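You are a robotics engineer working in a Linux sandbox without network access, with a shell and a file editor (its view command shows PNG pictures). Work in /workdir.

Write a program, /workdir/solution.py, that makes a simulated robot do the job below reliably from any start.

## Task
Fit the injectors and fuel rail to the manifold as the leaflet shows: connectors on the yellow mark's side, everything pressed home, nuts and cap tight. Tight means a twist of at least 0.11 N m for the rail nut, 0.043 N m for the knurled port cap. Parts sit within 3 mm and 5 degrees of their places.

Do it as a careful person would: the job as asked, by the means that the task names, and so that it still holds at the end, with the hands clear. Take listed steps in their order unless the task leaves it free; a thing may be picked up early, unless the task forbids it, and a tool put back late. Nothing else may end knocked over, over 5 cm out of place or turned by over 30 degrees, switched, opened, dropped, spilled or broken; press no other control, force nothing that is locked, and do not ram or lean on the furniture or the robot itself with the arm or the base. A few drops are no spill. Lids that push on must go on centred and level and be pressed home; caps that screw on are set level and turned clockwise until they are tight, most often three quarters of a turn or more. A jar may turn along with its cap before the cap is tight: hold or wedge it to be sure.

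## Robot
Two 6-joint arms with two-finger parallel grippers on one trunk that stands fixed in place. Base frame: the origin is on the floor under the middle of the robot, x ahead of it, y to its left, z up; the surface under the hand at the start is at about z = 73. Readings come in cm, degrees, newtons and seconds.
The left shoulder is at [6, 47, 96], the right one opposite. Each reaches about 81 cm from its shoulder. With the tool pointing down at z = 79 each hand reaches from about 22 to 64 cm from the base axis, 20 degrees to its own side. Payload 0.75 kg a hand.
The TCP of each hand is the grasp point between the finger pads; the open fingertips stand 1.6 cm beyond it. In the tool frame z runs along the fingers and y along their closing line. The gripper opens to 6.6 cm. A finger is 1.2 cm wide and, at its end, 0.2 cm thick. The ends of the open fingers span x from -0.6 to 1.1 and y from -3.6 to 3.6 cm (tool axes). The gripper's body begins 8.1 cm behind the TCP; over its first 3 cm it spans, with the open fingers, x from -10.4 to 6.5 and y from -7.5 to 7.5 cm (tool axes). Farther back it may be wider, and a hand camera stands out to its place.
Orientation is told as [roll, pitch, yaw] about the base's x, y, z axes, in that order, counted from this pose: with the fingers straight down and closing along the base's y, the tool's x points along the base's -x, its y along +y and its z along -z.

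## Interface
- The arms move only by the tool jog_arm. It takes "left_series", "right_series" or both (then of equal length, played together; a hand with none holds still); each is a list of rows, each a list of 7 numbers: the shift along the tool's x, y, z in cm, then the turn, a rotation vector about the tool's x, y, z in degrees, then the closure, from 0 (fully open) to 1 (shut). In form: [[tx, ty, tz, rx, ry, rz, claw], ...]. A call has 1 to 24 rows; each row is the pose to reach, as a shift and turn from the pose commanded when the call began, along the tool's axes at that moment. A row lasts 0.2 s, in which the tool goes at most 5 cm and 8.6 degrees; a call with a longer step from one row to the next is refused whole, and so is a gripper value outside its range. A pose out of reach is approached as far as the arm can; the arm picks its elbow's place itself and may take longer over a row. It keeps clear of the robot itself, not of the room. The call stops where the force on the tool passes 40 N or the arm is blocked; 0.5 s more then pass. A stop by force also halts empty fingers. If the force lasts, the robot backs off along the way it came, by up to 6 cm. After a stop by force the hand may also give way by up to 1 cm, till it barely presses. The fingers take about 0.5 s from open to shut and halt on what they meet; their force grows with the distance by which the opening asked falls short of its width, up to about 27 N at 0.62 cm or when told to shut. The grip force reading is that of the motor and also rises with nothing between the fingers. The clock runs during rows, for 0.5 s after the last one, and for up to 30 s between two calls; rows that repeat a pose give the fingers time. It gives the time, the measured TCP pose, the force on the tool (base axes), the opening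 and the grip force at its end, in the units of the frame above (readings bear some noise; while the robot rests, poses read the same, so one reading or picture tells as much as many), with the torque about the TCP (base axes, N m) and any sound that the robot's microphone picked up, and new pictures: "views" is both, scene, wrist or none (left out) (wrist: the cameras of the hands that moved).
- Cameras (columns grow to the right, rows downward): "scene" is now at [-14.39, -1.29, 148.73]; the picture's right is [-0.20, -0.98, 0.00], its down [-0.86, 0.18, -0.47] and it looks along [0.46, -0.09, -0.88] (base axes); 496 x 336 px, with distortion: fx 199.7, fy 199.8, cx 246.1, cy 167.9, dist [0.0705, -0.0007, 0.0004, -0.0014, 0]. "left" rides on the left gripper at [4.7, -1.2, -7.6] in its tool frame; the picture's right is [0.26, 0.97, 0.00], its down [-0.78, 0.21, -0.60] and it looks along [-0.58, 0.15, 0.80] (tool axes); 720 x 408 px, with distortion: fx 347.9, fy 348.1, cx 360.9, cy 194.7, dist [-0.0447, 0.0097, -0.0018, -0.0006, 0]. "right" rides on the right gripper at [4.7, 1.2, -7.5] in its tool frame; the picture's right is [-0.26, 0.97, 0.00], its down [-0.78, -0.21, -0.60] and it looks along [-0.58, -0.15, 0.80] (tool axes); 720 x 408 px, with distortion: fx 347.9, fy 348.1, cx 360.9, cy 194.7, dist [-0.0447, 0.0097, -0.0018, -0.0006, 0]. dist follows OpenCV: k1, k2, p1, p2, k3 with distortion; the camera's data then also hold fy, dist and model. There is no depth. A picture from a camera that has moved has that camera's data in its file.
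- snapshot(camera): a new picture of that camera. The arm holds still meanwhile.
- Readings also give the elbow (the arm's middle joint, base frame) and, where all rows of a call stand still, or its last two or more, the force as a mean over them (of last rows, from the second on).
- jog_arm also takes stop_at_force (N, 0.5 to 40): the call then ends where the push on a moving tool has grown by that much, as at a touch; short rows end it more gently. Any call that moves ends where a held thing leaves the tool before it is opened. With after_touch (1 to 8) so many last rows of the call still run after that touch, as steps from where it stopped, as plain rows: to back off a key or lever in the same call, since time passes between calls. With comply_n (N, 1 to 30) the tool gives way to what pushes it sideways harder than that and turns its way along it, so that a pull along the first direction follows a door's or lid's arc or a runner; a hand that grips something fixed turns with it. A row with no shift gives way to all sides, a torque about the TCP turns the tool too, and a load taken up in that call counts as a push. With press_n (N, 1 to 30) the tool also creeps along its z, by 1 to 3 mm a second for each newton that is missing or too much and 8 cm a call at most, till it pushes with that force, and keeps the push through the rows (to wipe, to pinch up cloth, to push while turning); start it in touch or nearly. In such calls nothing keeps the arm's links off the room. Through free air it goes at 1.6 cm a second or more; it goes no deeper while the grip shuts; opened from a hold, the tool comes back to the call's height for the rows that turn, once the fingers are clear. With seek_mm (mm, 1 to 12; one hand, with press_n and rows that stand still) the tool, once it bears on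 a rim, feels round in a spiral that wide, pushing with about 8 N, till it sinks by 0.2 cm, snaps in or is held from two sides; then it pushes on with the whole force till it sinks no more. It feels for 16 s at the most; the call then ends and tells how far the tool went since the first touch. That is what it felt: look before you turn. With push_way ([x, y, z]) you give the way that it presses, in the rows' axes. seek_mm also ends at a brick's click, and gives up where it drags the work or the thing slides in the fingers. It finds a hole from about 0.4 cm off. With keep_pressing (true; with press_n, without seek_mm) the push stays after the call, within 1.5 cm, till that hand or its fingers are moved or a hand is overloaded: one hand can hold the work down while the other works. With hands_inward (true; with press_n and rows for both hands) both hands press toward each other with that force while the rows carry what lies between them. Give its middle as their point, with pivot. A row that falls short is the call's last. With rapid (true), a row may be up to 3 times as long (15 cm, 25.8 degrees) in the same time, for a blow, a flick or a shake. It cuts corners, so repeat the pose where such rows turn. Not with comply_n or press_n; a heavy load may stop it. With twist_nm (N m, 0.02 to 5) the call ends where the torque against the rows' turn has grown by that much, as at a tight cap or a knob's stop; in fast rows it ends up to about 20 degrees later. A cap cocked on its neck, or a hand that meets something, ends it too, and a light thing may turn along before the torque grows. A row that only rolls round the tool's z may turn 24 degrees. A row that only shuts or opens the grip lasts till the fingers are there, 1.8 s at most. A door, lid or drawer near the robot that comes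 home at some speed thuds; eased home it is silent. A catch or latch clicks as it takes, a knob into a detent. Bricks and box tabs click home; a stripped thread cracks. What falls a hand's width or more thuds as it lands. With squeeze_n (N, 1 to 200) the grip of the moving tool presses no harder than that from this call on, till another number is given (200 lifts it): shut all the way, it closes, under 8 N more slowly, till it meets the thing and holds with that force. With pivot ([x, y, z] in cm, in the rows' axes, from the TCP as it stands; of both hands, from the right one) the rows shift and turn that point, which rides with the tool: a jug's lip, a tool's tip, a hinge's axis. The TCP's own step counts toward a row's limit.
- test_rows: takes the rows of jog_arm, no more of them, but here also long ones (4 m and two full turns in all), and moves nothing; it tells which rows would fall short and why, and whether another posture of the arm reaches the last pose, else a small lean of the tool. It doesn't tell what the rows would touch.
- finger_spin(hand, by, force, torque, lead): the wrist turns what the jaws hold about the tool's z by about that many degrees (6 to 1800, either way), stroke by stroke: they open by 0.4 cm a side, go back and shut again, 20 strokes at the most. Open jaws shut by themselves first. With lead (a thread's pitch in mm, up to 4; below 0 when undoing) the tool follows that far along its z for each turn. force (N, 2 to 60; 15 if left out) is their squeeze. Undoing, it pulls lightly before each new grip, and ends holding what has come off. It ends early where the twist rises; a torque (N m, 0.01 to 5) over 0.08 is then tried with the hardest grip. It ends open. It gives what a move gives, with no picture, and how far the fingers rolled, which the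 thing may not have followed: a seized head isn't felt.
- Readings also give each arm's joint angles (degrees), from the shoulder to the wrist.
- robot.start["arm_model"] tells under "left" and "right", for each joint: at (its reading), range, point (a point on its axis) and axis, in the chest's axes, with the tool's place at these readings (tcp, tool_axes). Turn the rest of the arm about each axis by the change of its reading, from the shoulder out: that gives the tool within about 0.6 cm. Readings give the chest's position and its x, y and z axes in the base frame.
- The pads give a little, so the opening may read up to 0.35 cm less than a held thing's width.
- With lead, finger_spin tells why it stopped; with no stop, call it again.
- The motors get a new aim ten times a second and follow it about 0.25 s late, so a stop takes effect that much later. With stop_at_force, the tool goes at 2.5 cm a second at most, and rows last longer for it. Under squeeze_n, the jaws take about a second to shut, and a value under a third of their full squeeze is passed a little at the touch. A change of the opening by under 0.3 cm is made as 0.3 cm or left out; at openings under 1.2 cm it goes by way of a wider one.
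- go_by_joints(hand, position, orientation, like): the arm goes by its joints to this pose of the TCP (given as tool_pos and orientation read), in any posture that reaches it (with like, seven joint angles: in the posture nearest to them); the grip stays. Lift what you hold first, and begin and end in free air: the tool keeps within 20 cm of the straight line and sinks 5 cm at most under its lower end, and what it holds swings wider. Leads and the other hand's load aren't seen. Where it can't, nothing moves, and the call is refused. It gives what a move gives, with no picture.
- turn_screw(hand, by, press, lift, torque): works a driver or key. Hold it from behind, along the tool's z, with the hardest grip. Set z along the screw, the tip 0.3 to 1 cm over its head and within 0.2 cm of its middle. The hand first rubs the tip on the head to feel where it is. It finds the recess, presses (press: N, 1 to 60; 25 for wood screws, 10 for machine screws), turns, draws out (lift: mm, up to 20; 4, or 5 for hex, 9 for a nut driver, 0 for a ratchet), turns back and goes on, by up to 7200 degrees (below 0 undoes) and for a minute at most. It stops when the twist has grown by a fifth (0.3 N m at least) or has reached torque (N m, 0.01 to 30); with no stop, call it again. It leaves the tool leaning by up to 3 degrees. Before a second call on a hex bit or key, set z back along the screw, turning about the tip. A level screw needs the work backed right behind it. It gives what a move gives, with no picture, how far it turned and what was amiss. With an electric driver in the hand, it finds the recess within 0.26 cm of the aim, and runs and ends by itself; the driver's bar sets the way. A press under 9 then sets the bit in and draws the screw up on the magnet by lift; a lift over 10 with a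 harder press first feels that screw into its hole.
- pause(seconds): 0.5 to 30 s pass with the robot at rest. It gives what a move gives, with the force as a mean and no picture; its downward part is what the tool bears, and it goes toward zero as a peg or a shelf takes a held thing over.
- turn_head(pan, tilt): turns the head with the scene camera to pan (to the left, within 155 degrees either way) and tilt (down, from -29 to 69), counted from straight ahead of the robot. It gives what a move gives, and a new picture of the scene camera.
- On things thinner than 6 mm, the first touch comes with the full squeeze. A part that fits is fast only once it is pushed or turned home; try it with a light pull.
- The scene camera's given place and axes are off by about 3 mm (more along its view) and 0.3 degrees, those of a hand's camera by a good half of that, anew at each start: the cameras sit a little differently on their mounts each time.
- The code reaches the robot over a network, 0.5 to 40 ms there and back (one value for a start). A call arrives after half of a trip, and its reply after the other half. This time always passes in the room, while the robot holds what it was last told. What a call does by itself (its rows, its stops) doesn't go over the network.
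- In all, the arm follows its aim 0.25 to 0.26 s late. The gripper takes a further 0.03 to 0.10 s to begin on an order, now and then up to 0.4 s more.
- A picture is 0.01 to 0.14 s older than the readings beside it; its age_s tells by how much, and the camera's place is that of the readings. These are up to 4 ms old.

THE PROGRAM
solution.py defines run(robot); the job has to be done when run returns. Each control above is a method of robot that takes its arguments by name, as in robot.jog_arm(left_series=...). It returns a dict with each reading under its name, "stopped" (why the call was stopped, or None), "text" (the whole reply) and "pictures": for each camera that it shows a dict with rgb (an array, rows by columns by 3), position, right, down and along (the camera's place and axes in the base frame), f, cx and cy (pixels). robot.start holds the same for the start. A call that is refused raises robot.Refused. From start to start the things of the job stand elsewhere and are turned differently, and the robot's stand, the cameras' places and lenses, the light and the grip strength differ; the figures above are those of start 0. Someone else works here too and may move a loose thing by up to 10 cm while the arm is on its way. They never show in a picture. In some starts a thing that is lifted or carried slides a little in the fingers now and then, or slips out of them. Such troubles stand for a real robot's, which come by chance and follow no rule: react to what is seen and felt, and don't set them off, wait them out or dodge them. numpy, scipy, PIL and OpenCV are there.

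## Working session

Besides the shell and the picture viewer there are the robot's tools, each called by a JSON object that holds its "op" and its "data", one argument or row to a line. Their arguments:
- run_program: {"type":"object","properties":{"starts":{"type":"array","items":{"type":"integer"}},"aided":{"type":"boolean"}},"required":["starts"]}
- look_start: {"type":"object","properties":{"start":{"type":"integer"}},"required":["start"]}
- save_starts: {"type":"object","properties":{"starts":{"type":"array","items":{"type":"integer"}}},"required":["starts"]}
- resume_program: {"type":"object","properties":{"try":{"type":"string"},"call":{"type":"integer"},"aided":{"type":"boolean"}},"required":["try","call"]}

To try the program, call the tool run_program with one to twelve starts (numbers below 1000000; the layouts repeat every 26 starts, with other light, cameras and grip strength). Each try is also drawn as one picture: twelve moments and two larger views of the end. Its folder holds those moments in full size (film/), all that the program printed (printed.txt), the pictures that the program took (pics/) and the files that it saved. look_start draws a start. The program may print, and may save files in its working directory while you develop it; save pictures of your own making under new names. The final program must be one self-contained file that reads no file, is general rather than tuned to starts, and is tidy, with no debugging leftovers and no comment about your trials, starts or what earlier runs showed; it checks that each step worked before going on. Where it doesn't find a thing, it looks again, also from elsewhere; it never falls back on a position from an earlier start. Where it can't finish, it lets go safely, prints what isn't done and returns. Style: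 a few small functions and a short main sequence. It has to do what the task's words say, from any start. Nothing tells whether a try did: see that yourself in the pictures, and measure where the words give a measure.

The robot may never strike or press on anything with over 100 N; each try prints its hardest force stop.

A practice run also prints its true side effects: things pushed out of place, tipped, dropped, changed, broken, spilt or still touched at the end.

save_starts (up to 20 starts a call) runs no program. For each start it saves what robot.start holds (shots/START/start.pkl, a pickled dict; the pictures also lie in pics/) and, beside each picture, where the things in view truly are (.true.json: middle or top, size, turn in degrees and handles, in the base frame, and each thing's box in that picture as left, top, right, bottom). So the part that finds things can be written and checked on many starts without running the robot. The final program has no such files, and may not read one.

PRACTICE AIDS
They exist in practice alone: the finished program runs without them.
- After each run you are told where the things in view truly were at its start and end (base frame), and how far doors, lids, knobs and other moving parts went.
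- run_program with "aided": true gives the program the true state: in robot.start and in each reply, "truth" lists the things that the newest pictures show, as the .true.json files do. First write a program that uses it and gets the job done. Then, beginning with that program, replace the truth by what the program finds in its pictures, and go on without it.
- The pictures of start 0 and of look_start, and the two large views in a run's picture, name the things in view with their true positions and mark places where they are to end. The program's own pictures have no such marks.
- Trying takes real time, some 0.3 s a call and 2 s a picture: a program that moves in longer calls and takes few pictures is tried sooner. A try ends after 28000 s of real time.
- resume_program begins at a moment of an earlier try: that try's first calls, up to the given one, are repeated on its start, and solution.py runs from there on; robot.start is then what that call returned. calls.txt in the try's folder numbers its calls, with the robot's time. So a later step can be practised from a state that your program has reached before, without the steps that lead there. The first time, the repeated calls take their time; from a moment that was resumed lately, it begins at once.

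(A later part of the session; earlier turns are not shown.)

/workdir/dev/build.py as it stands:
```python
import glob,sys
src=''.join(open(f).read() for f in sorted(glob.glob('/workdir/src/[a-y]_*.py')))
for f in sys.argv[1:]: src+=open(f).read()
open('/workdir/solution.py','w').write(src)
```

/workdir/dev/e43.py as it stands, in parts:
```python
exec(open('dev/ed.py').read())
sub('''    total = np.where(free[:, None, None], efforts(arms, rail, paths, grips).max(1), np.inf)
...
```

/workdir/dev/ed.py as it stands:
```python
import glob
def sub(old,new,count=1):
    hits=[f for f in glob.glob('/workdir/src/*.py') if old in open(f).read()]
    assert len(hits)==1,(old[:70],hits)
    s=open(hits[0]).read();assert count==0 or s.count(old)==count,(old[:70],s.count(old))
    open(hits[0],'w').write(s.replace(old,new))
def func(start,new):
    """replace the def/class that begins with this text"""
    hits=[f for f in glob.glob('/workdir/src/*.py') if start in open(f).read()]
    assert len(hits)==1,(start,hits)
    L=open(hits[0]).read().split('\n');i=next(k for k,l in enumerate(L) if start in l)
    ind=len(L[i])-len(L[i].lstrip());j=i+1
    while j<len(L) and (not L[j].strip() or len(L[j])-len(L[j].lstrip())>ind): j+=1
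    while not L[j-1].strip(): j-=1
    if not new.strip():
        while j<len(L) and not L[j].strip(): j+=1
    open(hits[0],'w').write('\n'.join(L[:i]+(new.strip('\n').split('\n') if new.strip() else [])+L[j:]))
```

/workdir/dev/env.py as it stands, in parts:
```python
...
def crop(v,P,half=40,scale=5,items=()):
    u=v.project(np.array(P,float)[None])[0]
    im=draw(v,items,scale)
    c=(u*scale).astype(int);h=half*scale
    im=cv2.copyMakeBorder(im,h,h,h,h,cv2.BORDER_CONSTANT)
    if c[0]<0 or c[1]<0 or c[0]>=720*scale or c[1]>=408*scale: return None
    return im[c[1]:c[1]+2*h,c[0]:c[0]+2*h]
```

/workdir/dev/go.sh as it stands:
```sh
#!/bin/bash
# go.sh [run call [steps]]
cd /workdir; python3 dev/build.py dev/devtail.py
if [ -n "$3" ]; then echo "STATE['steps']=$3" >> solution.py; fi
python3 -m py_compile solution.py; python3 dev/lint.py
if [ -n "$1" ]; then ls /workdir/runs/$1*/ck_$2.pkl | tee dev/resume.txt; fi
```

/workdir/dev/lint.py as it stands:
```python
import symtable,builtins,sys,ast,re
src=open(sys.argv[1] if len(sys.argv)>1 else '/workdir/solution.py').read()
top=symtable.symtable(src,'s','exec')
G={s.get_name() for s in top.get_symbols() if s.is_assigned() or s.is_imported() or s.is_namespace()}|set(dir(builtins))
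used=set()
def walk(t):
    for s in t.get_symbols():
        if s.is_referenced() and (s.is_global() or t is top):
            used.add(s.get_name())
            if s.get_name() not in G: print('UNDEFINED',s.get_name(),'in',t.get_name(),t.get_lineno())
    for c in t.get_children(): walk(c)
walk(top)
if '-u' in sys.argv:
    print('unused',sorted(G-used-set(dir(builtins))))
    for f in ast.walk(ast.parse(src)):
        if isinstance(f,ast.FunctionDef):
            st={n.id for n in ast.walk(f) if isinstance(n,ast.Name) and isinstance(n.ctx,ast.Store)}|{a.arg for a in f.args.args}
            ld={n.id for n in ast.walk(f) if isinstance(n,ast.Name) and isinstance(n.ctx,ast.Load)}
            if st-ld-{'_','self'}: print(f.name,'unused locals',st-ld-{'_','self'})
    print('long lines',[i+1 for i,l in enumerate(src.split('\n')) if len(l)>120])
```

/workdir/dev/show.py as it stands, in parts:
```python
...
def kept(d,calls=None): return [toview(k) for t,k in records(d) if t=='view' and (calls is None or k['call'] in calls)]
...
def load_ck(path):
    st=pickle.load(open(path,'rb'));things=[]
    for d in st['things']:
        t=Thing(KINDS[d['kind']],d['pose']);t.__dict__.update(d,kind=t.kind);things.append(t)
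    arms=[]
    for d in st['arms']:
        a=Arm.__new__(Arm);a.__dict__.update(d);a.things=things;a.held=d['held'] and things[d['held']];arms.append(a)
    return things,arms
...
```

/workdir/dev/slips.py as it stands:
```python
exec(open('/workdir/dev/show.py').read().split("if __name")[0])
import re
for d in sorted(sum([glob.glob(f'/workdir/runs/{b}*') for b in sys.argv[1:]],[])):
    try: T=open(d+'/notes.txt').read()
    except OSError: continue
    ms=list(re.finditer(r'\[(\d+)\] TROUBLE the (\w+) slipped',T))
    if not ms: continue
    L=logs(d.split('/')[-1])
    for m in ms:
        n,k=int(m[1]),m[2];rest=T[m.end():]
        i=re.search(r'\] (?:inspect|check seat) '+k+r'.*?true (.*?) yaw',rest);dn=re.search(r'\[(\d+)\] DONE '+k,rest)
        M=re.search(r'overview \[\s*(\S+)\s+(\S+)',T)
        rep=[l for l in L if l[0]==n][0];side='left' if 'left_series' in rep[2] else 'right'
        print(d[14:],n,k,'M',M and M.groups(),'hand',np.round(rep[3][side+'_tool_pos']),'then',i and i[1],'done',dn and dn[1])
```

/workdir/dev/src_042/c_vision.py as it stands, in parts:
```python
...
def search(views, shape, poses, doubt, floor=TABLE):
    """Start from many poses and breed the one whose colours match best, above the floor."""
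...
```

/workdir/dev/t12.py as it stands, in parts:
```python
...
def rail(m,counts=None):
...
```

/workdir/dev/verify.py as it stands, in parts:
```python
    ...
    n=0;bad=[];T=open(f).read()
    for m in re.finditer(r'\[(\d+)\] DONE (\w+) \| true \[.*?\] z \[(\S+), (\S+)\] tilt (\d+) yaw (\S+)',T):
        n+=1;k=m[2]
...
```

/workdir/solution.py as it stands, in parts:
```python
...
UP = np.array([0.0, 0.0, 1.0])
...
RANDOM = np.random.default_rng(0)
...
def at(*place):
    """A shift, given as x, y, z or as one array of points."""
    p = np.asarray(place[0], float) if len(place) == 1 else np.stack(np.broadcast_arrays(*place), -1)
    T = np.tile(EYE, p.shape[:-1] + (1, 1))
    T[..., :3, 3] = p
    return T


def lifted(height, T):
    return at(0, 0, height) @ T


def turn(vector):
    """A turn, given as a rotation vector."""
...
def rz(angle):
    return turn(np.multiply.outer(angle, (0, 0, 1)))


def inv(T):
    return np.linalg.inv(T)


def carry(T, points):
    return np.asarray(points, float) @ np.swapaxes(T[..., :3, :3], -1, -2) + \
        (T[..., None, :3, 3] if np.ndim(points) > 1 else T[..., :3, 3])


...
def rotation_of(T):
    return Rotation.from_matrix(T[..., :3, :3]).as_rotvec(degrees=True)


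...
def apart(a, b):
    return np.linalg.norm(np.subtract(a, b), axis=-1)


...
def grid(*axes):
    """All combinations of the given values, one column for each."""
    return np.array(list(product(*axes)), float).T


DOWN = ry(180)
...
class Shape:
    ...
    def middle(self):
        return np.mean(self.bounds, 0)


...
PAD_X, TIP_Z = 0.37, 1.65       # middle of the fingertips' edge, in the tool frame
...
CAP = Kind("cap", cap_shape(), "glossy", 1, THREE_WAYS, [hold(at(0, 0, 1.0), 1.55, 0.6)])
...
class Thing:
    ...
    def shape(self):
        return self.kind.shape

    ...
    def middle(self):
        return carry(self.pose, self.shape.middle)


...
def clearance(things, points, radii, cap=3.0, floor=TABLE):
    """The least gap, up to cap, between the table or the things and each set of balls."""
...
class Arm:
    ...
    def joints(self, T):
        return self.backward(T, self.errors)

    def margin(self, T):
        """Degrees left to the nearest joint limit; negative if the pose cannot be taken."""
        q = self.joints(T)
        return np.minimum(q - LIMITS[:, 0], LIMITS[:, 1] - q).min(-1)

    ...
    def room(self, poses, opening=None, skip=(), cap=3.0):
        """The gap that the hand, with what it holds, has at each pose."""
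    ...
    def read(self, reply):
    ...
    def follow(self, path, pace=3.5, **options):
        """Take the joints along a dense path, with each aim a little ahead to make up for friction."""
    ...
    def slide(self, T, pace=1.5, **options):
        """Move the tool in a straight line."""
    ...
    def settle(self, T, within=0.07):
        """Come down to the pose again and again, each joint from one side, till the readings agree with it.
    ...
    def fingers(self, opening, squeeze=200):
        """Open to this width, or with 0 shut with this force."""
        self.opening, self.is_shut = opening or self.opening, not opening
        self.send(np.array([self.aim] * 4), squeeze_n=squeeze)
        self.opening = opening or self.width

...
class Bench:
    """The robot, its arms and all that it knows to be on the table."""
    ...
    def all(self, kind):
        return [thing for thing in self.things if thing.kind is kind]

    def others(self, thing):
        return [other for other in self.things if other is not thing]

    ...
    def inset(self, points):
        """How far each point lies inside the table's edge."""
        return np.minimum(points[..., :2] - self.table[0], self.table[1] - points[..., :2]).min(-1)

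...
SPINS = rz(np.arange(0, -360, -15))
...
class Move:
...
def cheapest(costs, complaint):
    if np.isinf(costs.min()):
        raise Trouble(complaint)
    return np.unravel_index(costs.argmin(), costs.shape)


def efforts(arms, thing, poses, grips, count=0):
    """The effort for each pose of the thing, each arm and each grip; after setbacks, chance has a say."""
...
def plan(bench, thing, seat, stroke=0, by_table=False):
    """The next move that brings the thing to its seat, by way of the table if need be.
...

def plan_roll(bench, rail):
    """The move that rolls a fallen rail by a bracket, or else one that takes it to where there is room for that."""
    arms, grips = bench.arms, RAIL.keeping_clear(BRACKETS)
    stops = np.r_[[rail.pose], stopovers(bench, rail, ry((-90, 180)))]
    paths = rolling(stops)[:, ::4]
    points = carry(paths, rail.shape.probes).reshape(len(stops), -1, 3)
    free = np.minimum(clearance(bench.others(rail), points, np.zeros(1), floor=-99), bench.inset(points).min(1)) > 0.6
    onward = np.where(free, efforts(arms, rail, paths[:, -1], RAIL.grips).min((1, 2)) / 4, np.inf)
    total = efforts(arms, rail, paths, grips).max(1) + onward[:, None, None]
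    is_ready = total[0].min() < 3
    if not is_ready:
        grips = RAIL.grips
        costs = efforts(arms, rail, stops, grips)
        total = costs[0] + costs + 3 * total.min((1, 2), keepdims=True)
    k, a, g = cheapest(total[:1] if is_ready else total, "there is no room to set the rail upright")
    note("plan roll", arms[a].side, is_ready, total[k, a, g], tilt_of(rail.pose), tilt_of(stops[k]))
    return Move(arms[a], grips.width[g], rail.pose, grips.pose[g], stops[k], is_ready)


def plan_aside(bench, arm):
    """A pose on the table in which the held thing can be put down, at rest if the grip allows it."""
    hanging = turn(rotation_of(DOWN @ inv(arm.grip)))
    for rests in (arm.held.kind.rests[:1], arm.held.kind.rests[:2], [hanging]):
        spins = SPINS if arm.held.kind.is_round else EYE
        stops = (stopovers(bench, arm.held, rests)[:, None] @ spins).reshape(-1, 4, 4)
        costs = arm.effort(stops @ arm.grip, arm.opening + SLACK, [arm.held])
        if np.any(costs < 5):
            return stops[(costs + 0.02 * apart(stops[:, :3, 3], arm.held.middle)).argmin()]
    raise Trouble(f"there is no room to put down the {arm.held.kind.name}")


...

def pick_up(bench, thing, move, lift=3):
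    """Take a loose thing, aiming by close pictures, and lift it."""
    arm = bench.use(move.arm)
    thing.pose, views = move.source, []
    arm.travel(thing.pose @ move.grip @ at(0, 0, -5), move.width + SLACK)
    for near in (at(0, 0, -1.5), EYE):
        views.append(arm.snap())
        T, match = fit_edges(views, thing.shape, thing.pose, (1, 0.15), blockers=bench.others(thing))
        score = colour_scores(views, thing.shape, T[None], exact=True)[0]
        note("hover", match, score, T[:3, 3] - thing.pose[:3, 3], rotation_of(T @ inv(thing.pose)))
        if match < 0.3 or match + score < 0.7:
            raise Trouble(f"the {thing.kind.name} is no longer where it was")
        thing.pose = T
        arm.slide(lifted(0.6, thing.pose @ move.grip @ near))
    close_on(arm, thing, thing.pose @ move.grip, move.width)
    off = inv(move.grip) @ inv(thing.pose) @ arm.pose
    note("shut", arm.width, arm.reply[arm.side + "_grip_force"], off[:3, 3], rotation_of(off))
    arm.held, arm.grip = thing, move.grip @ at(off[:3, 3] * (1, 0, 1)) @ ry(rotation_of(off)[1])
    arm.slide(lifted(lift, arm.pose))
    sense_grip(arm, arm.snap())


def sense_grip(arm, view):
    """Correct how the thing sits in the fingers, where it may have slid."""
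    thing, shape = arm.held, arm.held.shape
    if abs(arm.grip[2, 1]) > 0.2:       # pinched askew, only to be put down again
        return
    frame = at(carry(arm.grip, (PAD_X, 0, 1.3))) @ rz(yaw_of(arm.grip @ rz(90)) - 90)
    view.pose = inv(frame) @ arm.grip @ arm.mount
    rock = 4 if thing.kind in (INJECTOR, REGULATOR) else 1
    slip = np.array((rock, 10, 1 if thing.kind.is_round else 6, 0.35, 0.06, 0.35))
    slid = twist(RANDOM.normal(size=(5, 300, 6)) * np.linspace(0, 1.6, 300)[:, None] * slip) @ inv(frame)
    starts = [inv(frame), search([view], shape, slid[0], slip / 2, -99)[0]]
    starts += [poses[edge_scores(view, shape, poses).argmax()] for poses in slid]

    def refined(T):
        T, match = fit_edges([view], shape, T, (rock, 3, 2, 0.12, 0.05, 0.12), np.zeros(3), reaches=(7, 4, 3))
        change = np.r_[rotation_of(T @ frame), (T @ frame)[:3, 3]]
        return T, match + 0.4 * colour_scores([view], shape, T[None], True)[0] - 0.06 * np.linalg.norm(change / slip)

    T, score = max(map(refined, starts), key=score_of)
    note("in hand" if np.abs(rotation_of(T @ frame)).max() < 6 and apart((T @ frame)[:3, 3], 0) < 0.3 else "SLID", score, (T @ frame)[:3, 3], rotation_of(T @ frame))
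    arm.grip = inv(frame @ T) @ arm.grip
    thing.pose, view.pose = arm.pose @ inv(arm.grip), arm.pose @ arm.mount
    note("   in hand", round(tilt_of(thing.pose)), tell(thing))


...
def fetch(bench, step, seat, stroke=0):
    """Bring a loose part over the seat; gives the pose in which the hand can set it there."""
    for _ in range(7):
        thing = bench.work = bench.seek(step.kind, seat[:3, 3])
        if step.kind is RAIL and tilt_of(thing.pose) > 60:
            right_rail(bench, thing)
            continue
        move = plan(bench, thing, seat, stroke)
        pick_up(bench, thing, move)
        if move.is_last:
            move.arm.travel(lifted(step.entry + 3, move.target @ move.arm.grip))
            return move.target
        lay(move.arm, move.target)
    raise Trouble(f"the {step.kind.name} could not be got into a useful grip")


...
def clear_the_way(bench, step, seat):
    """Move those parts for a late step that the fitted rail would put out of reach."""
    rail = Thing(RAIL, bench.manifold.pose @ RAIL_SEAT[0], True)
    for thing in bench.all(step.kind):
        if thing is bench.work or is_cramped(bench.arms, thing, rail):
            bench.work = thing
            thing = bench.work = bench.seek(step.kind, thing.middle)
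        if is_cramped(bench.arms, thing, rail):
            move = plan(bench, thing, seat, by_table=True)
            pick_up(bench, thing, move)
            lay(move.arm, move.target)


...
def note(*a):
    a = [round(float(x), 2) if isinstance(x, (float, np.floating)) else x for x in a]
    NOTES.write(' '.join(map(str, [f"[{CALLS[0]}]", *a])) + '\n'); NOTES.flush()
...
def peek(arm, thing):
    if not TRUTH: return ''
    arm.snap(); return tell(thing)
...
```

```bash
cd /workdir && cat > /tmp/e.py <<'E'
exec(open('dev/ed.py').read())
sub('''def plan_aside(bench, arm):''', '''def plan_drag(bench, thing):
    """The move that draws a thing over the table, by a fingertip on its top, to where it can be gripped."""
    arm, T = min(bench.arms, key=lambda a: apart(a.shoulder, thing.middle)), DOWN
    for spread in (25, 8, 2):
        poses = turn(RANDOM.normal(size=(2000, 3)) * spread * (1, 1, 3)) @ turn(rotation_of(T))
        corners = at(0.45 * np.sign(poses[:, 2, 0]) - PAD_X, 0, -TIP_Z)
        poses = at(*thing.middle[:2], carry(thing.pose, thing.shape.corners)[:, 2].max()) @ poses @ corners
        ease = np.minimum(arm.room(poses, 0.1, [thing]) + 0.5, arm.margin(poses))
        T = poses[ease.argmax()]
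    way, length = grid(range(0, 360, 15), (4, 8, 12))
    paths = at(rz(way)[:, None, :3, 0] * np.outer(length, np.linspace(0.1, 1, 10))[..., None]) @ thing.pose
    costs = efforts([arm], thing, paths[:, -1:] @ SPINS[::2], thing.kind.grips).min((1, 2, 3)) + length / 4
    k, = cheapest(np.where(is_open(bench, thing, paths) & (ease.max() > 0), costs, np.inf),
                  f"the {thing.kind.name} is out of reach")
    note("plan drag", ease.max(), arm.joints(T), way[k], length[k], costs[k])
    return Move(arm, 0, thing.pose, inv(thing.pose) @ T, paths[k, -1], False)


def plan_aside(bench, arm):''')
sub('''def plan_roll(bench, rail):''', '''def is_open(bench, thing, paths):
    """Along which of these paths the thing stays on the table and clear of all others."""
    points = carry(paths, thing.shape.probes).reshape(len(paths), -1, 3)
    return np.minimum(clearance(bench.others(thing), points, np.zeros(1), floor=-99), bench.inset(points).min(1)) > 0.6


def plan_roll(bench, rail):''')
sub('''    points = carry(paths, rail.shape.probes).reshape(len(stops), -1, 3)
    free = np.minimum(clearance(bench.others(rail), points, np.zeros(1), floor=-99), bench.inset(points).min(1)) > 0.6
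    onward = np.where(free, efforts(''', '''    onward = np.where(is_open(bench, rail, paths), efforts(''')
sub('''def pick_up(bench, thing, move, lift=3):
    """Take a loose thing, aiming by close pictures, and lift it."""
''', '''def approach(bench, thing, move):
    """Bring the open hand just over its grip on a loose thing, aiming by close pictures."""
''')
sub('''        arm.slide(lifted(0.6, thing.pose @ move.grip @ near))
''', '''        arm.slide(lifted(0.6, thing.pose @ move.grip @ near))
    return arm


def drag(bench, thing):
    move = plan_drag(bench, thing)
    arm = approach(bench, thing, move)
    arm.fingers(0.1)
    arm.settle(lifted(0.3, thing.pose @ move.grip))
    way = np.linspace(0, (move.target - thing.pose)[:3, 3] * (1, 1, 0), 20)
    for part in np.array_split(way, 5):  # dbg
        arm.follow(arm.joints(at(part - PRESS * UP) @ thing.pose @ move.grip), 0.4)
        note("drag", (arm.pose - thing.pose @ move.grip)[:3, 3], arm.force, peek(arm, thing))
    thing.pose = move.target
    arm.slide(lifted(3, arm.pose))


PRESS = 0.8


def pick_up(bench, thing, move, lift=3):
    arm = approach(bench, thing, move)
''')
sub('''def sense_grip(arm, view):''', '''def take(bench, thing, seat, **wishes):
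    """Plan a move and pick the thing up for it; one that cannot be gripped is drawn out for the next attempt."""
    try:
        move = plan(bench, thing, seat, **wishes)
    except Trouble:
        drag(bench, thing)
        raise
    pick_up(bench, thing, move)
    return move


def sense_grip(arm, view):''')
sub('''        move = plan(bench, thing, seat, stroke)
        pick_up(bench, thing, move)
''', '''        move = take(bench, thing, seat, stroke=stroke)
''')
sub('''            move = plan(bench, thing, seat, by_table=True)
            pick_up(bench, thing, move)
''', '''            move = take(bench, thing, seat, by_table=True)
''')
E
python3 /tmp/e.py; dev/go.sh "" "" 4; echo "STATE['limit']=260" >> solution.py
cat > dev/t114.py <<'E'
exec(open('/workdir/dev/show.py').read().split("if __name__")[0])
things,arms=load_ck('runs/032_start18/ck_140.pkl');M=things[1].pose
B=Bench.__new__(Bench);B.things,B.arms,B.table=things,arms,np.maximum(M[:2,3]+np.array([(-21,-59),(45,59)]),(23,-99))
for _ in range(5):
    t=time.time();plan_drag(B,B.all(CAP)[0]);print(time.time()-t)
E
python3 dev/t114.py
```

```text
Traceback (most recent call last):
  File "/workdir/dev/t114.py", line 5, in <module>
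    t=time.time();plan_drag(B,B.all(CAP)[0]);print(time.time()-t)
                  ~~~~~~~~~^^^^^^^^^^^^^^^^^
  File "/workdir/src/g_plan.py", line 144, in plan_drag
    k, = cheapest(np.where(is_open(bench, thing, paths) & (ease.max() > 0), costs, np.inf),
         ~~~~~~~~^^^^^^^^^^^^^^^^^^^^^^^^^^^^^^^^^^^^^^^^^^^^^^^^^^^^^^^^^^^^^^^^^^^^^^^^^^
  File "/workdir/src/g_plan.py", line 20, in cheapest
    raise Trouble(complaint)
Trouble: the cap is out of reach
```

```bash
cd /workdir && cat > /tmp/e.py <<'E'
exec(open('dev/ed.py').read())
sub('''        T = poses[ease.argmax()]
''','''        T = poses[ease.argmax()]
        note("ease", ease.max(), arm.joints(T))
''')
E
python3 /tmp/e.py; python3 dev/t114.py 2>&1 | head -20
```

```text
ease -0.5 [38.36 67.52 40.64 -4.1  41.94 88.19]
ease -0.37 [37.15 68.35 38.79  1.91 43.65 81.59]
ease -0.34 [35.49 68.29 39.63 10.54 42.67 67.  ]
Traceback (most recent call last):
  File "/workdir/dev/t114.py", line 5, in <module>
    t=time.time();plan_drag(B,B.all(CAP)[0]);print(time.time()-t)
                  ~~~~~~~~~^^^^^^^^^^^^^^^^^
  File "/workdir/src/g_plan.py", line 145, in plan_drag
    k, = cheapest(np.where(is_open(bench, thing, paths) & (ease.max() > 0), costs, np.inf),
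         ~~~~~~~~^^^^^^^^^^^^^^^^^^^^^^^^^^^^^^^^^^^^^^^^^^^^^^^^^^^^^^^^^^^^^^^^^^^^^^^^^^
  File "/workdir/src/g_plan.py", line 20, in cheapest
    raise Trouble(complaint)
Trouble: the cap is out of reach
```

```bash
cd /workdir && cat > /tmp/e.py <<'E'
exec(open('dev/ed.py').read())
func('def plan_drag', '''def fingertip_on(arm, thing):
    """The tool pose with the most room that has a corner of the shut fingertips on top of a thing."""
    top, turns = at(*thing.middle[:2], carry(thing.pose, thing.shape.corners)[:, 2].max()), SPINS @ DOWN
    for spread in (25, 12, 6, 3, 1):
        turns = (turn(RANDOM.normal(size=(60, len(turns), 3)) * spread) @ turns).reshape(-1, 4, 4)
        poses = top @ turns @ at(0.45 * np.sign(turns[:, 2, 0]) - PAD_X, 0, -TIP_Z)
        room = arm.room(poses, 0.1, [thing]) + np.minimum(arm.margin(poses), 0)
        turns = turns[np.argsort(-room)[:24]]
    note("fingertip", room.max(), arm.joints(poses[room.argmax()]))
    return poses[cheapest(np.where(room > -0.55, -room, np.inf), f"the {thing.kind.name} is out of reach")]


def plan_drag(bench, thing):
    """The move that draws a thing over the table to where it can be gripped."""
    arm = min(bench.arms, key=lambda a: apart(a.shoulder, thing.middle))
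    way, length = grid(range(0, 360, 15), (4, 8, 12))
    paths = at(rz(way)[:, None, :3, 0] * np.outer(length, np.linspace(0.1, 1, 10))[..., None]) @ thing.pose
    costs = efforts([arm], thing, paths[:, -1:] @ SPINS[::2], thing.kind.grips).min((1, 2, 3)) + length / 4
    k, = cheapest(np.where(is_open(bench, thing, paths), costs, np.inf), f"the {thing.kind.name} is hemmed in")
    note("plan drag", way[k], length[k], costs[k])
    return Move(arm, 0, thing.pose, inv(thing.pose) @ fingertip_on(arm, thing), paths[k, -1], False)
''')
E
python3 /tmp/e.py; python3 dev/t114.py 2>&1 | head -20; dev/go.sh "" "" 4; echo "STATE['limit']=260" >> solution.py
```

```text
plan drag 270.0 12.0 3.15
fingertip -0.31 [ 34.18  67.86  41.66  21.8   40.08 -10.84]
0.2871737480163574
plan drag 270.0 12.0 3.15
fingertip -0.38 [32.75 67.96 42.88 30.2  39.65 -8.68]
0.27770256996154785
plan drag 270.0 12.0 3.15
fingertip -0.34 [ 34.21  67.81  41.77  21.75  39.97 -11.48]
0.27481770515441895
plan drag 270.0 12.0 3.15
fingertip -0.32 [ 34.32  67.92  41.39  20.92  40.28 -10.63]
0.27658605575561523
plan drag 270.0 12.0 3.15
fingertip -0.32 [ 33.98  67.9   41.72  22.86  40.11 -10.41]
0.2796931266784668
```

{"op": "run_program", "data": {
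  "starts": [18,44,70],
  "aided": true
}}

```text
start 18: the program ran to its end; ended at 449 s after 261 calls; force stops 0; side effects: none; picture: runs/044_start18/film.png
truly, at the start (base frame, cm): orange injector seal middle [38.9, 15.6, 73.5], turned -135.0 degrees; orange injector seal middle [46.1, 23.9, 73.5], turned -44.0 degrees; orange injector seal middle [44.6, 30.4, 73.5], turned -112.0 degrees; orange injector seal middle [40.8, 3.6, 73.5], turned -154.0 degrees; rail spacer middle [38.4, 8.7, 74.2], turned -156.0 degrees; rail spacer middle [42.5, -20.5, 74.2], turned -100.0 degrees; red fuel rail middle [34.3, -12.4, 75.3], turned -89.0 degrees; tested injector middle [33.9, 33.4, 73.9], turned 158.0 degrees; tested injector middle [31.2, 12.1, 73.9], turned 9.0 degrees; tested injector middle [31.3, 22.9, 73.9], turned 178.0 degrees; tested injector middle [55.9, 18.0, 74.1], turned 82.0 degrees; rail nut middle [53.5, -26.5, 73.5], turned 79.0 degrees; pressure regulator middle [46.0, 36.5, 75.1], turned -150.0 degrees; knurled port cap middle [60.2, -4.3, 73.8], turned -179.0 degrees; drilled board middle [53.0, 32.5, 74.2], turned -90.0 degrees
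truly, at the end (base frame, cm): orange injector seal middle [38.9, 15.6, 73.5], turned -135.0 degrees; orange injector seal middle [46.1, 23.9, 73.5], turned -44.0 degrees; orange injector seal middle [44.6, 30.4, 73.5], turned -112.0 degrees; orange injector seal middle [40.8, 3.6, 73.5], turned -154.0 degrees; rail spacer middle [38.4, 8.7, 74.2], turned -156.0 degrees; rail spacer middle [42.5, -20.5, 74.2], turned -100.0 degrees; red fuel rail middle [34.3, -12.4, 75.3], turned -89.0 degrees; tested injector middle [33.9, 33.4, 73.9], turned 158.0 degrees; tested injector middle [31.2, 12.1, 73.9], turned 9.0 degrees; tested injector middle [31.3, 22.9, 73.9], turned 178.0 degrees; tested injector middle [55.9, 18.0, 74.1], turned 82.0 degrees; pressure regulator middle [46.0, 36.5, 75.1], turned -150.0 degrees; knurled port cap middle [62.1, -6.9, 73.8], turned -131.0 degrees; leaflet middle [78.2, -6.2, 86.3], turned -91.0 degrees
Trouble: there is no way to get hold of the cap
Trouble: there is no way to get hold of the cap
           ~~~~~~~~~~~~~~~~~~^^^^^^^^^^^^^^^^^^^^^^^^^^^^^^^^^^^^^^^^^^^^^^^^^^^^^
  File "solution.py", line 2044, in call
    if CALLS[0] > STATE.get('limit', 2600): raise SystemError('call limit')
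                                            ^^^^^^^^^^^^^^^^^^^^^^^^^^^^^^^
SystemError: call limit

start 44: the program ran to its end; ended at 470 s after 261 calls; force stops 0; side effects: none; picture: runs/044_start44/film.png
truly, at the start (base frame, cm): orange injector seal middle [38.8, 15.6, 73.5], turned -135.0 degrees; orange injector seal middle [46.0, 23.9, 73.5], turned -44.0 degrees; orange injector seal middle [44.5, 30.4, 73.5], turned -112.0 degrees; orange injector seal middle [40.8, 3.6, 73.5], turned -154.0 degrees; rail spacer middle [38.4, 8.7, 74.2], turned -156.0 degrees; rail spacer middle [42.5, -20.5, 74.2], turned -100.0 degrees; red fuel rail middle [34.4, -12.4, 75.3], turned -89.0 degrees; tested injector middle [33.9, 33.4, 73.9], turned 158.0 degrees; tested injector middle [31.2, 12.1, 73.9], turned 9.0 degrees; tested injector middle [31.3, 22.9, 73.9], turned 178.0 degrees; tested injector middle [55.8, 18.0, 74.1], turned 82.0 degrees; rail nut middle [59.4, -36.5, 73.5], turned -17.0 degrees; rail nut middle [53.5, -26.5, 73.5], turned 79.0 degrees; pressure regulator middle [46.0, 36.5, 75.1], turned -150.0 degrees; knurled port cap middle [60.2, -4.2, 73.8], turned -179.0 degrees; drilled board middle [53.0, 32.5, 74.2], turned -90.0 degrees
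truly, at the end (base frame, cm): orange injector seal middle [38.8, 15.6, 73.5], turned -135.0 degrees; orange injector seal middle [46.0, 23.9, 73.5], turned -44.0 degrees; orange injector seal middle [44.5, 30.4, 73.5], turned -112.0 degrees; orange injector seal middle [40.8, 3.6, 73.5], turned -154.0 degrees; rail spacer middle [38.4, 8.7, 74.2], turned -156.0 degrees; rail spacer middle [42.5, -20.5, 74.2], turned -100.0 degrees; red fuel rail middle [34.4, -12.4, 75.3], turned -89.0 degrees; tested injector middle [33.9, 33.4, 73.9], turned 158.0 degrees; tested injector middle [31.2, 12.1, 73.9], turned 9.0 degrees; tested injector middle [31.3, 22.9, 73.9], turned 178.0 degrees; tested injector middle [55.8, 18.0, 74.1], turned 82.0 degrees; rail nut middle [53.5, -26.5, 73.5], turned 79.0 degrees; pressure regulator middle [46.0, 36.5, 75.1], turned -150.0 degrees; knurled port cap middle [60.9, -7.4, 73.8], turned -162.0 degrees; leaflet middle [78.3, -6.2, 86.3], turned -91.0 degrees; drilled board middle [53.0, 32.5, 74.2], turned -90.0 degrees
Trouble: there is no way to get hold of the cap
Trouble: there is no way to get hold of the cap
           ~~~~~~~~~~~~~~~~~~^^^^^^^^^^^^^^^^^^^^^^^^^^^^^^^^^^^^^^^^^^^^^^^^^^^^^
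  File "solution.py", line 2044, in call
    if CALLS[0] > STATE.get('limit', 2600): raise SystemError('call limit')
                                            ^^^^^^^^^^^^^^^^^^^^^^^^^^^^^^^
SystemError: call limit

start 70: the program ran to its end; ended at 468 s after 261 calls; force stops 0; side effects: none; picture: runs/044_start70/film.png
truly, at the start (base frame, cm): orange injector seal middle [38.8, 15.6, 73.5], turned -135.0 degrees; orange injector seal middle [46.0, 23.9, 73.5], turned -44.0 degrees; orange injector seal middle [44.5, 30.4, 73.5], turned -112.0 degrees; orange injector seal middle [40.8, 3.6, 73.5], turned -154.0 degrees; rail spacer middle [38.4, 8.7, 74.2], turned -156.0 degrees; rail spacer middle [42.5, -20.5, 74.2], turned -100.0 degrees; red fuel rail middle [34.4, -12.4, 75.3], turned -89.0 degrees; tested injector middle [33.9, 33.4, 73.9], turned 158.0 degrees; tested injector middle [31.2, 12.1, 73.9], turned 9.0 degrees; tested injector middle [31.3, 22.9, 73.9], turned 178.0 degrees; tested injector middle [55.8, 18.0, 74.1], turned 82.0 degrees; rail nut middle [59.4, -36.5, 73.5], turned -17.0 degrees; rail nut middle [53.5, -26.5, 73.5], turned 79.0 degrees; pressure regulator middle [46.0, 36.5, 75.1], turned -150.0 degrees; knurled port cap middle [60.2, -4.2, 73.8], turned -179.0 degrees; drilled board middle [53.0, 32.5, 74.2], turned -90.0 degrees
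truly, at the end (base frame, cm): orange injector seal middle [46.0, 23.9, 73.5], turned -44.0 degrees; orange injector seal middle [44.5, 30.4, 73.5], turned -112.0 degrees; orange injector seal middle [40.8, 3.6, 73.5], turned -154.0 degrees; rail spacer middle [38.4, 8.7, 74.2], turned -156.0 degrees; rail spacer middle [42.5, -20.5, 74.2], turned -100.0 degrees; red fuel rail middle [34.4, -12.4, 75.3], turned -89.0 degrees; tested injector middle [33.9, 33.4, 73.9], turned 158.0 degrees; tested injector middle [31.2, 12.1, 73.9], turned 9.0 degrees; tested injector middle [31.3, 22.9, 73.9], turned 178.0 degrees; tested injector middle [55.8, 18.0, 74.1], turned 82.0 degrees; pressure regulator middle [46.0, 36.5, 75.1], turned -150.0 degrees; knurled port cap middle [61.4, -5.3, 73.8], turned -159.0 degrees; leaflet middle [78.3, -6.2, 86.3], turned -91.0 degrees; drilled board middle [53.0, 32.5, 74.2], turned -90.0 degrees
Trouble: there is no way to get hold of the cap
Trouble: there is no way to get hold of the cap
lf.read(self.robot.pause(seconds=0.5))
              ~~~~~~~~~~~~~~~~^^^^^^^^^^^^^
  File "solution.py", line 2044, in call
    if CALLS[0] > STATE.get('limit', 2600): raise SystemError('call limit')
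                                            ^^^^^^^^^^^^^^^^^^^^^^^^^^^^^^^
SystemError: call limit
```

```bash
cd /workdir && for s in 18 44 70; do echo == $s; awk '{c=substr($1,2)+0; if(c>=135&&c<=235) print}' runs/044_start$s/notes.txt | grep -v "find\|CHECK" | cut -c1-170; done
```

```text
== 18
[144] inspect cap [0.66] [61.24 -4.5  73.01] 0.06 | true [60.2, -4.3] z [73.0, 74.5] tilt 0 yaw -179 mine-true [ 1.  -0.2 -0.1]
[144] plan drag 300.0 8.0 3.05
[144] fingertip -0.21 [ 33.23  67.89  41.84  26.21  41.14 -10.36]
[148] hover 0.66 0.46 [-0.14  0.04 -0.07] [0.1  0.08 0.  ]
[151] hover 0.76 0.42 [-0.    0.02 -0.01] [0.2  0.07 0.  ]
[158] settle [0.13 0.13 0.13 0.21 0.11]
[161] drag [ 0.45 -0.43  0.14] [-4.8 -1.5  5.5] | true [60.7, -4.4] z [73.0, 74.7] tilt 7 yaw -179 mine-true [ 0.4 -0.  -0.1]
[164] drag [ 1.68 -2.91 -0.98] [-16.2  -9.    5.2] | true [61.3, -5.5] z [72.7, 74.9] tilt 90 yaw -154 mine-true [-0.2  1.1 -0.1]
[167] drag [ 2.42 -4.27 -0.92] [-18.7  -9.5   5.7] | true [61.3, -5.5] z [72.7, 74.9] tilt 90 yaw -154 mine-true [-0.2  1.1 -0.1]
[170] drag [ 3.19 -5.58 -0.87] [-21.8 -10.7   6.1] | true [61.3, -5.5] z [72.7, 74.9] tilt 90 yaw -154 mine-true [-0.2  1.1 -0.1]
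[173] drag [ 4.11 -7.01 -0.8 ] [-23.1  -8.8   6.5] | true [61.3, -5.5] z [72.7, 74.9] tilt 90 yaw -154 mine-true [-0.2  1.1 -0.1]
[174] TROUBLE there is no way to get hold of the cap
[180] inspect cap [ 0.  0. -0.] [ 66.77 -10.39  75.13] 133.0 | true [61.3, -5.5] z [72.7, 74.9] tilt 90 yaw -154 mine-true [ 3.9 -5.9 -0.1]
[195] inspect cap [0.42] [62.24 -5.64 73.02] 0.04 | true [61.3, -5.5] z [72.7, 74.9] tilt 90 yaw -154 mine-true [ 0.9 -0.1 -0.1]
[195] plan drag 285.0 8.0 2.53
[195] fingertip 0.24 [31.08 67.99 42.85 31.18 40.28  7.95]
[198] hover 0.48 0.78 [-0.19 -0.05 -0.14] [0.65 1.03 0.  ]
[201] hover 0.52 0.76 [-0.07 -0.06  0.05] [0.52 1.34 0.  ]
[207] settle [0.18 0.11 0.08 0.04]
[210] drag [-0.04 -0.06  0.08] [19.3 13.  -6. ] | true [61.3, -5.6] z [72.7, 74.9] tilt 92 yaw -153 mine-true [ 0.7 -0.2 -0.1]
[213] drag [ 1.31 -3.29 -0.6 ] [13.8  8.3 -5.8] | true [62.1, -6.9] z [73.0, 74.5] tilt 180 yaw -131 mine-true [-0.1  1.1 -0.1]
[216] drag [ 1.1  -4.42 -1.39] [ 23.4  12.7 -10.4] | true [62.1, -6.9] z [73.0, 74.5] tilt 180 yaw -131 mine-true [-0.1  1.1 -0.1]
[219] drag [ 1.73 -6.24 -1.18] [13.9  6.3 -9.6] | true [62.1, -6.9] z [73.0, 74.5] tilt 180 yaw -131 mine-true [-0.1  1.1 -0.1]
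[222] drag [ 2.34 -7.78 -1.12] [ 15.7   6.6 -10. ] | true [62.1, -6.9] z [73.0, 74.5] tilt 180 yaw -131 mine-true [-0.1  1.1 -0.1]
[223] TROUBLE there is no way to get hold of the cap
[230] inspect cap [-0. -0. -0.] [ 64.89 -13.42  73.77] 90.0 | true [62.1, -6.9] z [73.0, 74.5] tilt 180 yaw -131 mine-true [ 2.2 -6.5 -0.1]
== 44
[160] inspect cap [0.66] [60.36 -3.4  73.03] 0.02 | true [60.2, -4.2] z [73.0, 74.5] tilt 0 yaw -179 mine-true [ 0.2  0.8 -0. ]
[160] plan drag 270.0 12.0 3.08
[160] fingertip -0.21 [ 33.13  67.97  41.82  27.01  41.2  -10.43]
[164] hover 0.8 0.54 [-0.09  0.02 -0.06] [-0.02  0.05  0.  ]
[167] hover 0.79 0.49 [-0.01 -0.01  0.  ] [ 0.   -0.03 -0.  ]
[174] settle [0.11 0.14 0.08 0.19 0.08]
[177] drag [ 0.23 -2.16 -0.7 ] [20.6 11.4 -8.4] 
[180] drag [ 0.   -4.08 -0.68] [22.1 12.6 -8.1] 
[183] drag [ 0.02 -6.88 -0.71] [19.7  9.7 -7.7] 
[186] drag [-0.02 -9.48 -1.03] [18.7  9.3 -9. ] 
[189] drag [  0.01 -11.98  -0.86] [ 16.8   7.4 -10.9] 
[190] TROUBLE there is no way to get hold of the cap
[197] inspect cap [0. 0. 0.] [ 59.77 -14.68  74.45] 180.0 
[212] inspect cap [0.4] [60.66 -4.54 72.97] 0.83 | true [60.6, -5.4] z [72.9, 74.7] tilt 90 yaw -171 mine-true [ 0.1  0.9 -0.1]
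[212] plan drag 285.0 8.0 2.55
[212] fingertip 0.22 [32.45 67.89 41.14 23.97 43.25 -1.53]
[216] hover 0.45 0.59 [-0.09  0.05 -0.08] [ 0.31  0.4  -0.01]
[219] hover 0.5 0.54 [-0.1  -0.01 -0.03] [ 0.08 -0.48 -0.  ]
[226] settle [0.12 0.22 0.08 0.11 0.09]
[229] drag [-0.12  0.06  0.06] [20.4 15.5 -3.7] | true [60.7, -5.4] z [72.9, 74.7] tilt 90 yaw -171 mine-true [-0.2  0.9 -0.2]
[232] drag [ 1.17 -3.28 -0.66] [17.9  9.3 -5.3] | true [60.9, -7.4] z [73.0, 74.5] tilt 180 yaw -162 mine-true [-0.4  2.9 -0.2]
[235] drag [ 0.89 -4.44 -1.34] [22.1 13.  -8.8] | true [60.9, -7.4] z [73.0, 74.5] tilt 180 yaw -162 mine-true [-0.4  2.9 -0.2]
== 70
[160] inspect cap [0.66] [60.08 -4.43 73.06] 0.21 | true [60.2, -4.2] z [73.0, 74.5] tilt 0 yaw -179 mine-true [-0.1 -0.2 -0. ]
[160] plan drag 300.0 8.0 3.04
[160] fingertip -0.24 [ 33.3   67.99  41.89  26.03  40.87 -11.25]
[164] hover 0.72 0.6 [-0.11  0.05  0.02] [-0.04 -0.18 -0.  ]
[167] hover 0.72 0.52 [ 0.02  0.03 -0.02] [-0.08 -0.37 -0.  ]
[174] UNSETTLED [0.31 0.18 0.1  0.15 0.16]
[177] drag [ 0.16 -0.04  0.16] [4.1 4.4 1.6] | true [60.3, -4.1] z [73.0, 74.7] tilt 6 yaw -178 mine-true [-0.3 -0.3 -0. ]
[180] drag [ 1.77 -2.9  -0.6 ] [-16.5  -8.9   5.3] | true [60.3, -3.9] z [73.0, 74.5] tilt 0 yaw 179 mine-true [-0.3 -0.5 -0. ]
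[183] drag [ 2.52 -4.22 -0.72] [-20.9 -10.8   6.3] | true [60.3, -3.9] z [73.0, 74.5] tilt 0 yaw 179 mine-true [-0.3 -0.5 -0. ]
[186] drag [ 3.28 -5.55 -0.76] [-16.3  -7.9   5.5] | true [60.3, -3.9] z [73.0, 74.5] tilt 0 yaw 179 mine-true [-0.3 -0.5 -0. ]
[189] drag [ 4.19 -6.91 -0.64] [-18.4  -5.8   4.9] | true [60.3, -3.9] z [73.0, 74.5] tilt 0 yaw 179 mine-true [-0.3 -0.5 -0. ]
[190] TROUBLE there is no way to get hold of the cap
[196] inspect cap [ 0. -0.  0.] [ 64.58 -12.82  75.43] 116.95 | true [60.3, -3.9] z [73.0, 74.5] tilt 0 yaw 179 mine-true [ 3.8 -7.5 -0. ]
[211] inspect cap [0.6] [60.15 -3.99 72.95] 1.16 | true [60.3, -3.9] z [73.0, 74.5] tilt 0 yaw 179 mine-true [-0.1 -0.1 -0.1]
[211] plan drag 270.0 12.0 3.16
[211] fingertip -0.46 [ 34.73  67.99  41.69  20.78  39.1  -14.69]
[215] hover 0.69 0.54 [-0.01 -0.02  0.04] [ 0.16 -0.29  0.  ]
[218] hover 0.71 0.5 [-0.03 -0.02  0.05] [ 0.3  -0.31 -0.  ]
[221] settle [0.03]
[224] drag [ 0.15 -1.34  0.25] [19.2 12.9 -3.4] | true [60.5, -5.0] z [72.9, 75.3] tilt 46 yaw -179 mine-true [-0.4  1.  -0.3]
[227] drag [ 0.18 -4.2  -0.3 ] [20.9 12.5 -5.4] | true [61.4, -5.3] z [72.8, 74.9] tilt 90 yaw -159 mine-true [-1.3  1.3 -0. ]
[230] drag [ 0.21 -6.68 -0.33] [18.8 12.7 -5.2] | true [61.4, -5.3] z [72.8, 74.9] tilt 90 yaw -159 mine-true [-1.3  1.3 -0. ]
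[233] drag [ 0.   -9.74 -1.05] [13.1  6.  -5.7] | true [61.4, -5.3] z [72.8, 74.9] tilt 90 yaw -159 mine-true [-1.3  1.3 -0. ]
```

```bash
cd /workdir && cat > dev/t115.py <<'E'
exec(open('/workdir/dev/show.py').read().split("if __name__")[0])
import re
ims=[];cases=[]
for d in sys.argv[1:]:
    V={v.call:v for v in kept(d)}
    for l in open(f'runs/{d}/notes.txt'):
        m=re.match(r'\[(\d+)\] inspect cap \[(.*?)\] \[(.*?)\] (\S+)(.*)',l)
        if m and max(map(float,m[2].split()))>0.15:
            c=int(m[1]);vs=[V[k] for k in sorted(V) if k<=c][-2:];P=np.array(m[3].split(),float);P[2]=73.7
            t=re.search(r'tilt (\d+)',m[5])
            for v in vs:
                im=crop(v,P,2.2,200);im=np.uint8(255*(im/255)**0.6);cv2.putText(im,f'{d[-2:]} {c} t{t and t[1]} me{float(m[4]):.0f}',(2,12),0,0.45,(255,255,0),1,cv2.LINE_AA);ims.append(im)
ims+=[0*ims[0]]*(-len(ims)%8)
cv2.imwrite('v/o.jpg',np.vstack([np.hstack(ims[i:i+8]) for i in range(0,len(ims),8)])[...,::-1],[1,92])
E
python3 dev/t115.py 044_start18 044_start44 044_start70; for b in 034 035 036 038 039 041 042; do python3 dev/slips.py $b 2>/dev/null | grep -i "cap"; done | head; tail -n 8 runs/044_start18/notes.txt | cut -c1-150; grep "inspect cap" runs/0[34]*/notes.txt | grep -v "tilt [0-3] " | grep true | cut -c1-190
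```

```text
    self.read(self.robot.jog_arm(**{self.side + "_series": rows.tolist()}, **options))
              ~~~~~~~~~~~~~~~~~~^^^^^^^^^^^^^^^^^^^^^^^^^^^^^^^^^^^^^^^^^^^^^^^^^^^^^
  File "solution.py", line 2044, in call
    if CALLS[0] > STATE.get('limit', 2600): raise SystemError('call limit')
                                            ^^^^^^^^^^^^^^^^^^^^^^^^^^^^^^^
SystemError: call limit

[261] cpu 64.73
runs/044_start18/notes.txt:[180] inspect cap [ 0.  0. -0.] [ 66.77 -10.39  75.13] 133.0 | true [61.3, -5.5] z [72.7, 74.9] tilt 90 yaw -154 mine-true [ 3.9 -5.9 -0.1]
runs/044_start18/notes.txt:[195] inspect cap [0.42] [62.24 -5.64 73.02] 0.04 | true [61.3, -5.5] z [72.7, 74.9] tilt 90 yaw -154 mine-true [ 0.9 -0.1 -0.1]
runs/044_start18/notes.txt:[230] inspect cap [-0. -0. -0.] [ 64.89 -13.42  73.77] 90.0 | true [62.1, -6.9] z [73.0, 74.5] tilt 180 yaw -131 mine-true [ 2.2 -6.5 -0.1]
runs/044_start18/notes.txt:[245] inspect cap [0. 0. 0.] [58.83  0.83 73.77] 90.0 | true [62.1, -6.9] z [73.0, 74.5] tilt 180 yaw -131 mine-true [-3.2  6.5  0.3]
runs/044_start18/notes.txt:[260] inspect cap [0.55] [63.06 -7.04 72.95] 0.79 | true [62.1, -6.9] z [73.0, 74.5] tilt 180 yaw -131 mine-true [ 1.  -0.2 -0.1]
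runs/044_start44/notes.txt:[212] inspect cap [0.4] [60.66 -4.54 72.97] 0.83 | true [60.6, -5.4] z [72.9, 74.7] tilt 90 yaw -171 mine-true [ 0.1  0.9 -0.1]
runs/044_start44/notes.txt:[248] inspect cap [-0. -0. -0.] [ 65.23 -12.87  73.77] 90.0 | true [60.9, -7.4] z [73.0, 74.5] tilt 180 yaw -162 mine-true [ 1.8 -4.9 -0.1]
runs/044_start70/notes.txt:[244] inspect cap [0. 0. 0.] [ 58.9  -16.3   73.77] 90.0 | true [61.4, -5.3] z [72.8, 74.9] tilt 90 yaw -159 mine-true [ -1.2 -10.7  -0.1]
runs/044_start70/notes.txt:[259] inspect cap [0.38] [61.22 -5.29 72.93] 0.58 | true [61.4, -5.3] z [72.8, 74.9] tilt 90 yaw -159 mine-true [-0.2  0.  -0.2]
```

View /workdir/v/o.jpg

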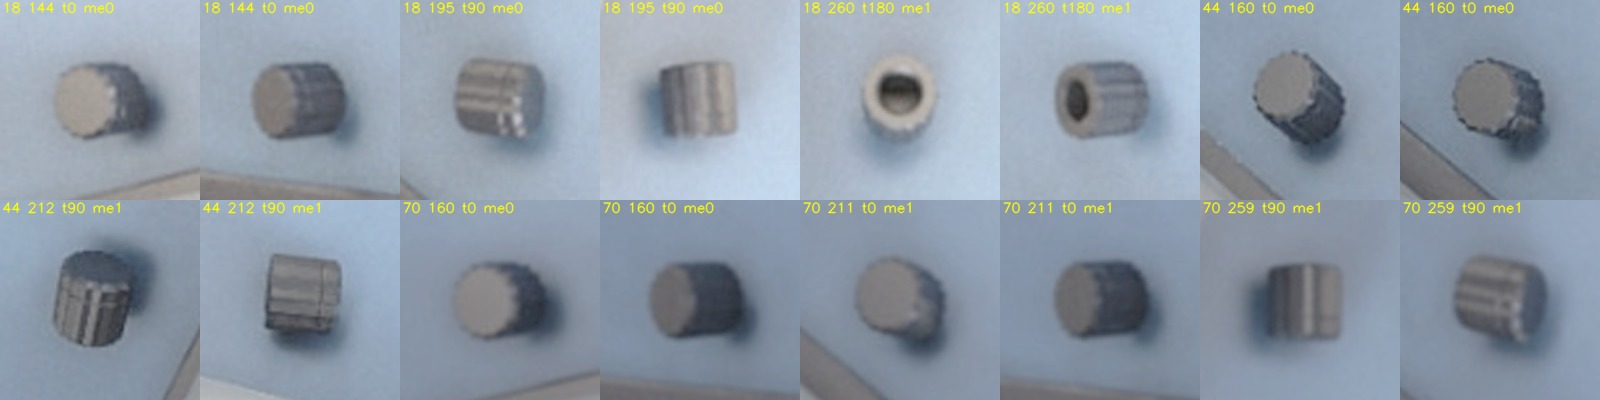

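```bash
cd /workdir && for k in nut spacer seal; do grep "inspect $k" runs/0[2-4]*/notes.txt | grep -v "tilt [0-3] " | grep true | awk -F'[][]' '{split($4,a," "); if (a[1]>0.15) print}' | cut -c6-190 | tail -12; done; for b in 034 035 036 038 039 041 042; do grep -h "slipped" runs/${b}_*/printed.txt; done | sort | uniq -c; ls dev | tr '\n' ' '
```

```text
032_start13/notes.txt:[1220] inspect nut [0.27 0.28 0.28] [ 31.12 -19.34  73.83] 89.94 | true [30.5, -19.7] z [72.7, 74.7] tilt 90 yaw 7 mine-true [0.6 0.8 0.1]
032_start8/notes.txt:[391] inspect seal [0.41] [66.42  5.83 73.73] 89.29 | true [66.4, 5.2] z [72.8, 75.1] tilt 90 yaw 45 mine-true [ 0.4  0.2 -0.2]
032_start8/notes.txt:[397] inspect seal [0.37] [66.38  5.82 73.74] 90.18 | true [66.4, 5.2] z [72.8, 75.1] tilt 90 yaw 45 mine-true [ 0.4  0.2 -0.2]
032_start8/notes.txt:[403] inspect seal [0.39] [66.42  5.83 73.73] 89.75 | true [66.4, 5.2] z [72.8, 75.1] tilt 90 yaw 45 mine-true [ 0.4  0.3 -0.2]
032_start8/notes.txt:[409] inspect seal [0.37] [66.39  5.83 73.75] 89.9 | true [66.4, 5.2] z [72.8, 75.1] tilt 90 yaw 45 mine-true [ 0.4  0.3 -0.1]
032_start8/notes.txt:[415] inspect seal [0.38] [66.4   5.82 73.72] 89.44 | true [66.4, 5.2] z [72.8, 75.1] tilt 90 yaw 45 mine-true [ 0.4  0.2 -0.2]
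032_start8/notes.txt:[421] inspect seal [0.41] [66.4   5.82 73.7 ] 89.6 | true [66.4, 5.2] z [72.8, 75.1] tilt 90 yaw 45 mine-true [ 0.4  0.2 -0.2]
032_start8/notes.txt:[427] inspect seal [0.4] [66.41  5.84 73.7 ] 89.32 | true [66.4, 5.2] z [72.8, 75.1] tilt 90 yaw 45 mine-true [ 0.4  0.3 -0.2]
      7 Trouble: the injector slipped from the fingers
      2 Trouble: the nut slipped from the fingers
      8 Trouble: the rail slipped from the fingers
      5 Trouble: the regulator slipped from the fingers
      1 Trouble: the seal slipped from the fingers
P.pkl P2.pkl Tinj0.pkl Tinj1.pkl ba.py base0.py build.py calls.py check.pkl devtail.py e40.py e41.py e42.py e43.py ed.py endtilt.py env.py final.py firstck.py go.sh hand.pkl hand32.pkl hard.sh hooks.py hover.pkl hyp0.pkl hyp1.pkl inj.pkl ins0.pkl ins1.pkl insp.pkl kin.py lib.py lint.py mkcheck.py mkhand.py mkhover.py mkinsp.py mkseat.py n.sh rail.pkl reg.pkl replay.py resume.txt run1.py seat.pkl show.py slips.py src_029 src_030 src_032 src_034 src_036 src_036b src_038 src_039 src_040 src_042 src_old t1.py t10.py t100.py t101.py t102.py t103.py t104.py t105.py t106.py t11.py t110.py t111.py t112.py t113.py t114.py t115.py t12.py t13.py t14.py t15.py t16.py t17.py t18.py t19.py t2.py t20.py t21.py t22.py t23.py t24.py t25.py t26.py t27.py t28.py t29.py t3.py t30.py t31.py t32.py t33.py t34.py t35.py t36.py t4.py t40.py t41.py t42.py t43.py t44.py t45.py t46.py t5.py t50.py t51.py t52.py t53.py t54.py t55.py t56.py t57.py t58.py t59.py t6.py t60.py t61.py t62.py t63.py t64.py t65.py t66.py t67.py t68.py t69.py t7.py t70.py t71.py t72.py t73.py t74.py t75.py t76.py t77.py t78.py t79.py t8.py t80.py t81.py t82.py t83.py t84.py t85.py t86.py t87.py t88.py t89.py t9.py t90.py t91.py t92.py t93.py t94.py t95.py t96.py t97.py t98.py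 t99.py track.py verify.py vis0.py x1.py x2.py x3.py zoom.py 
```

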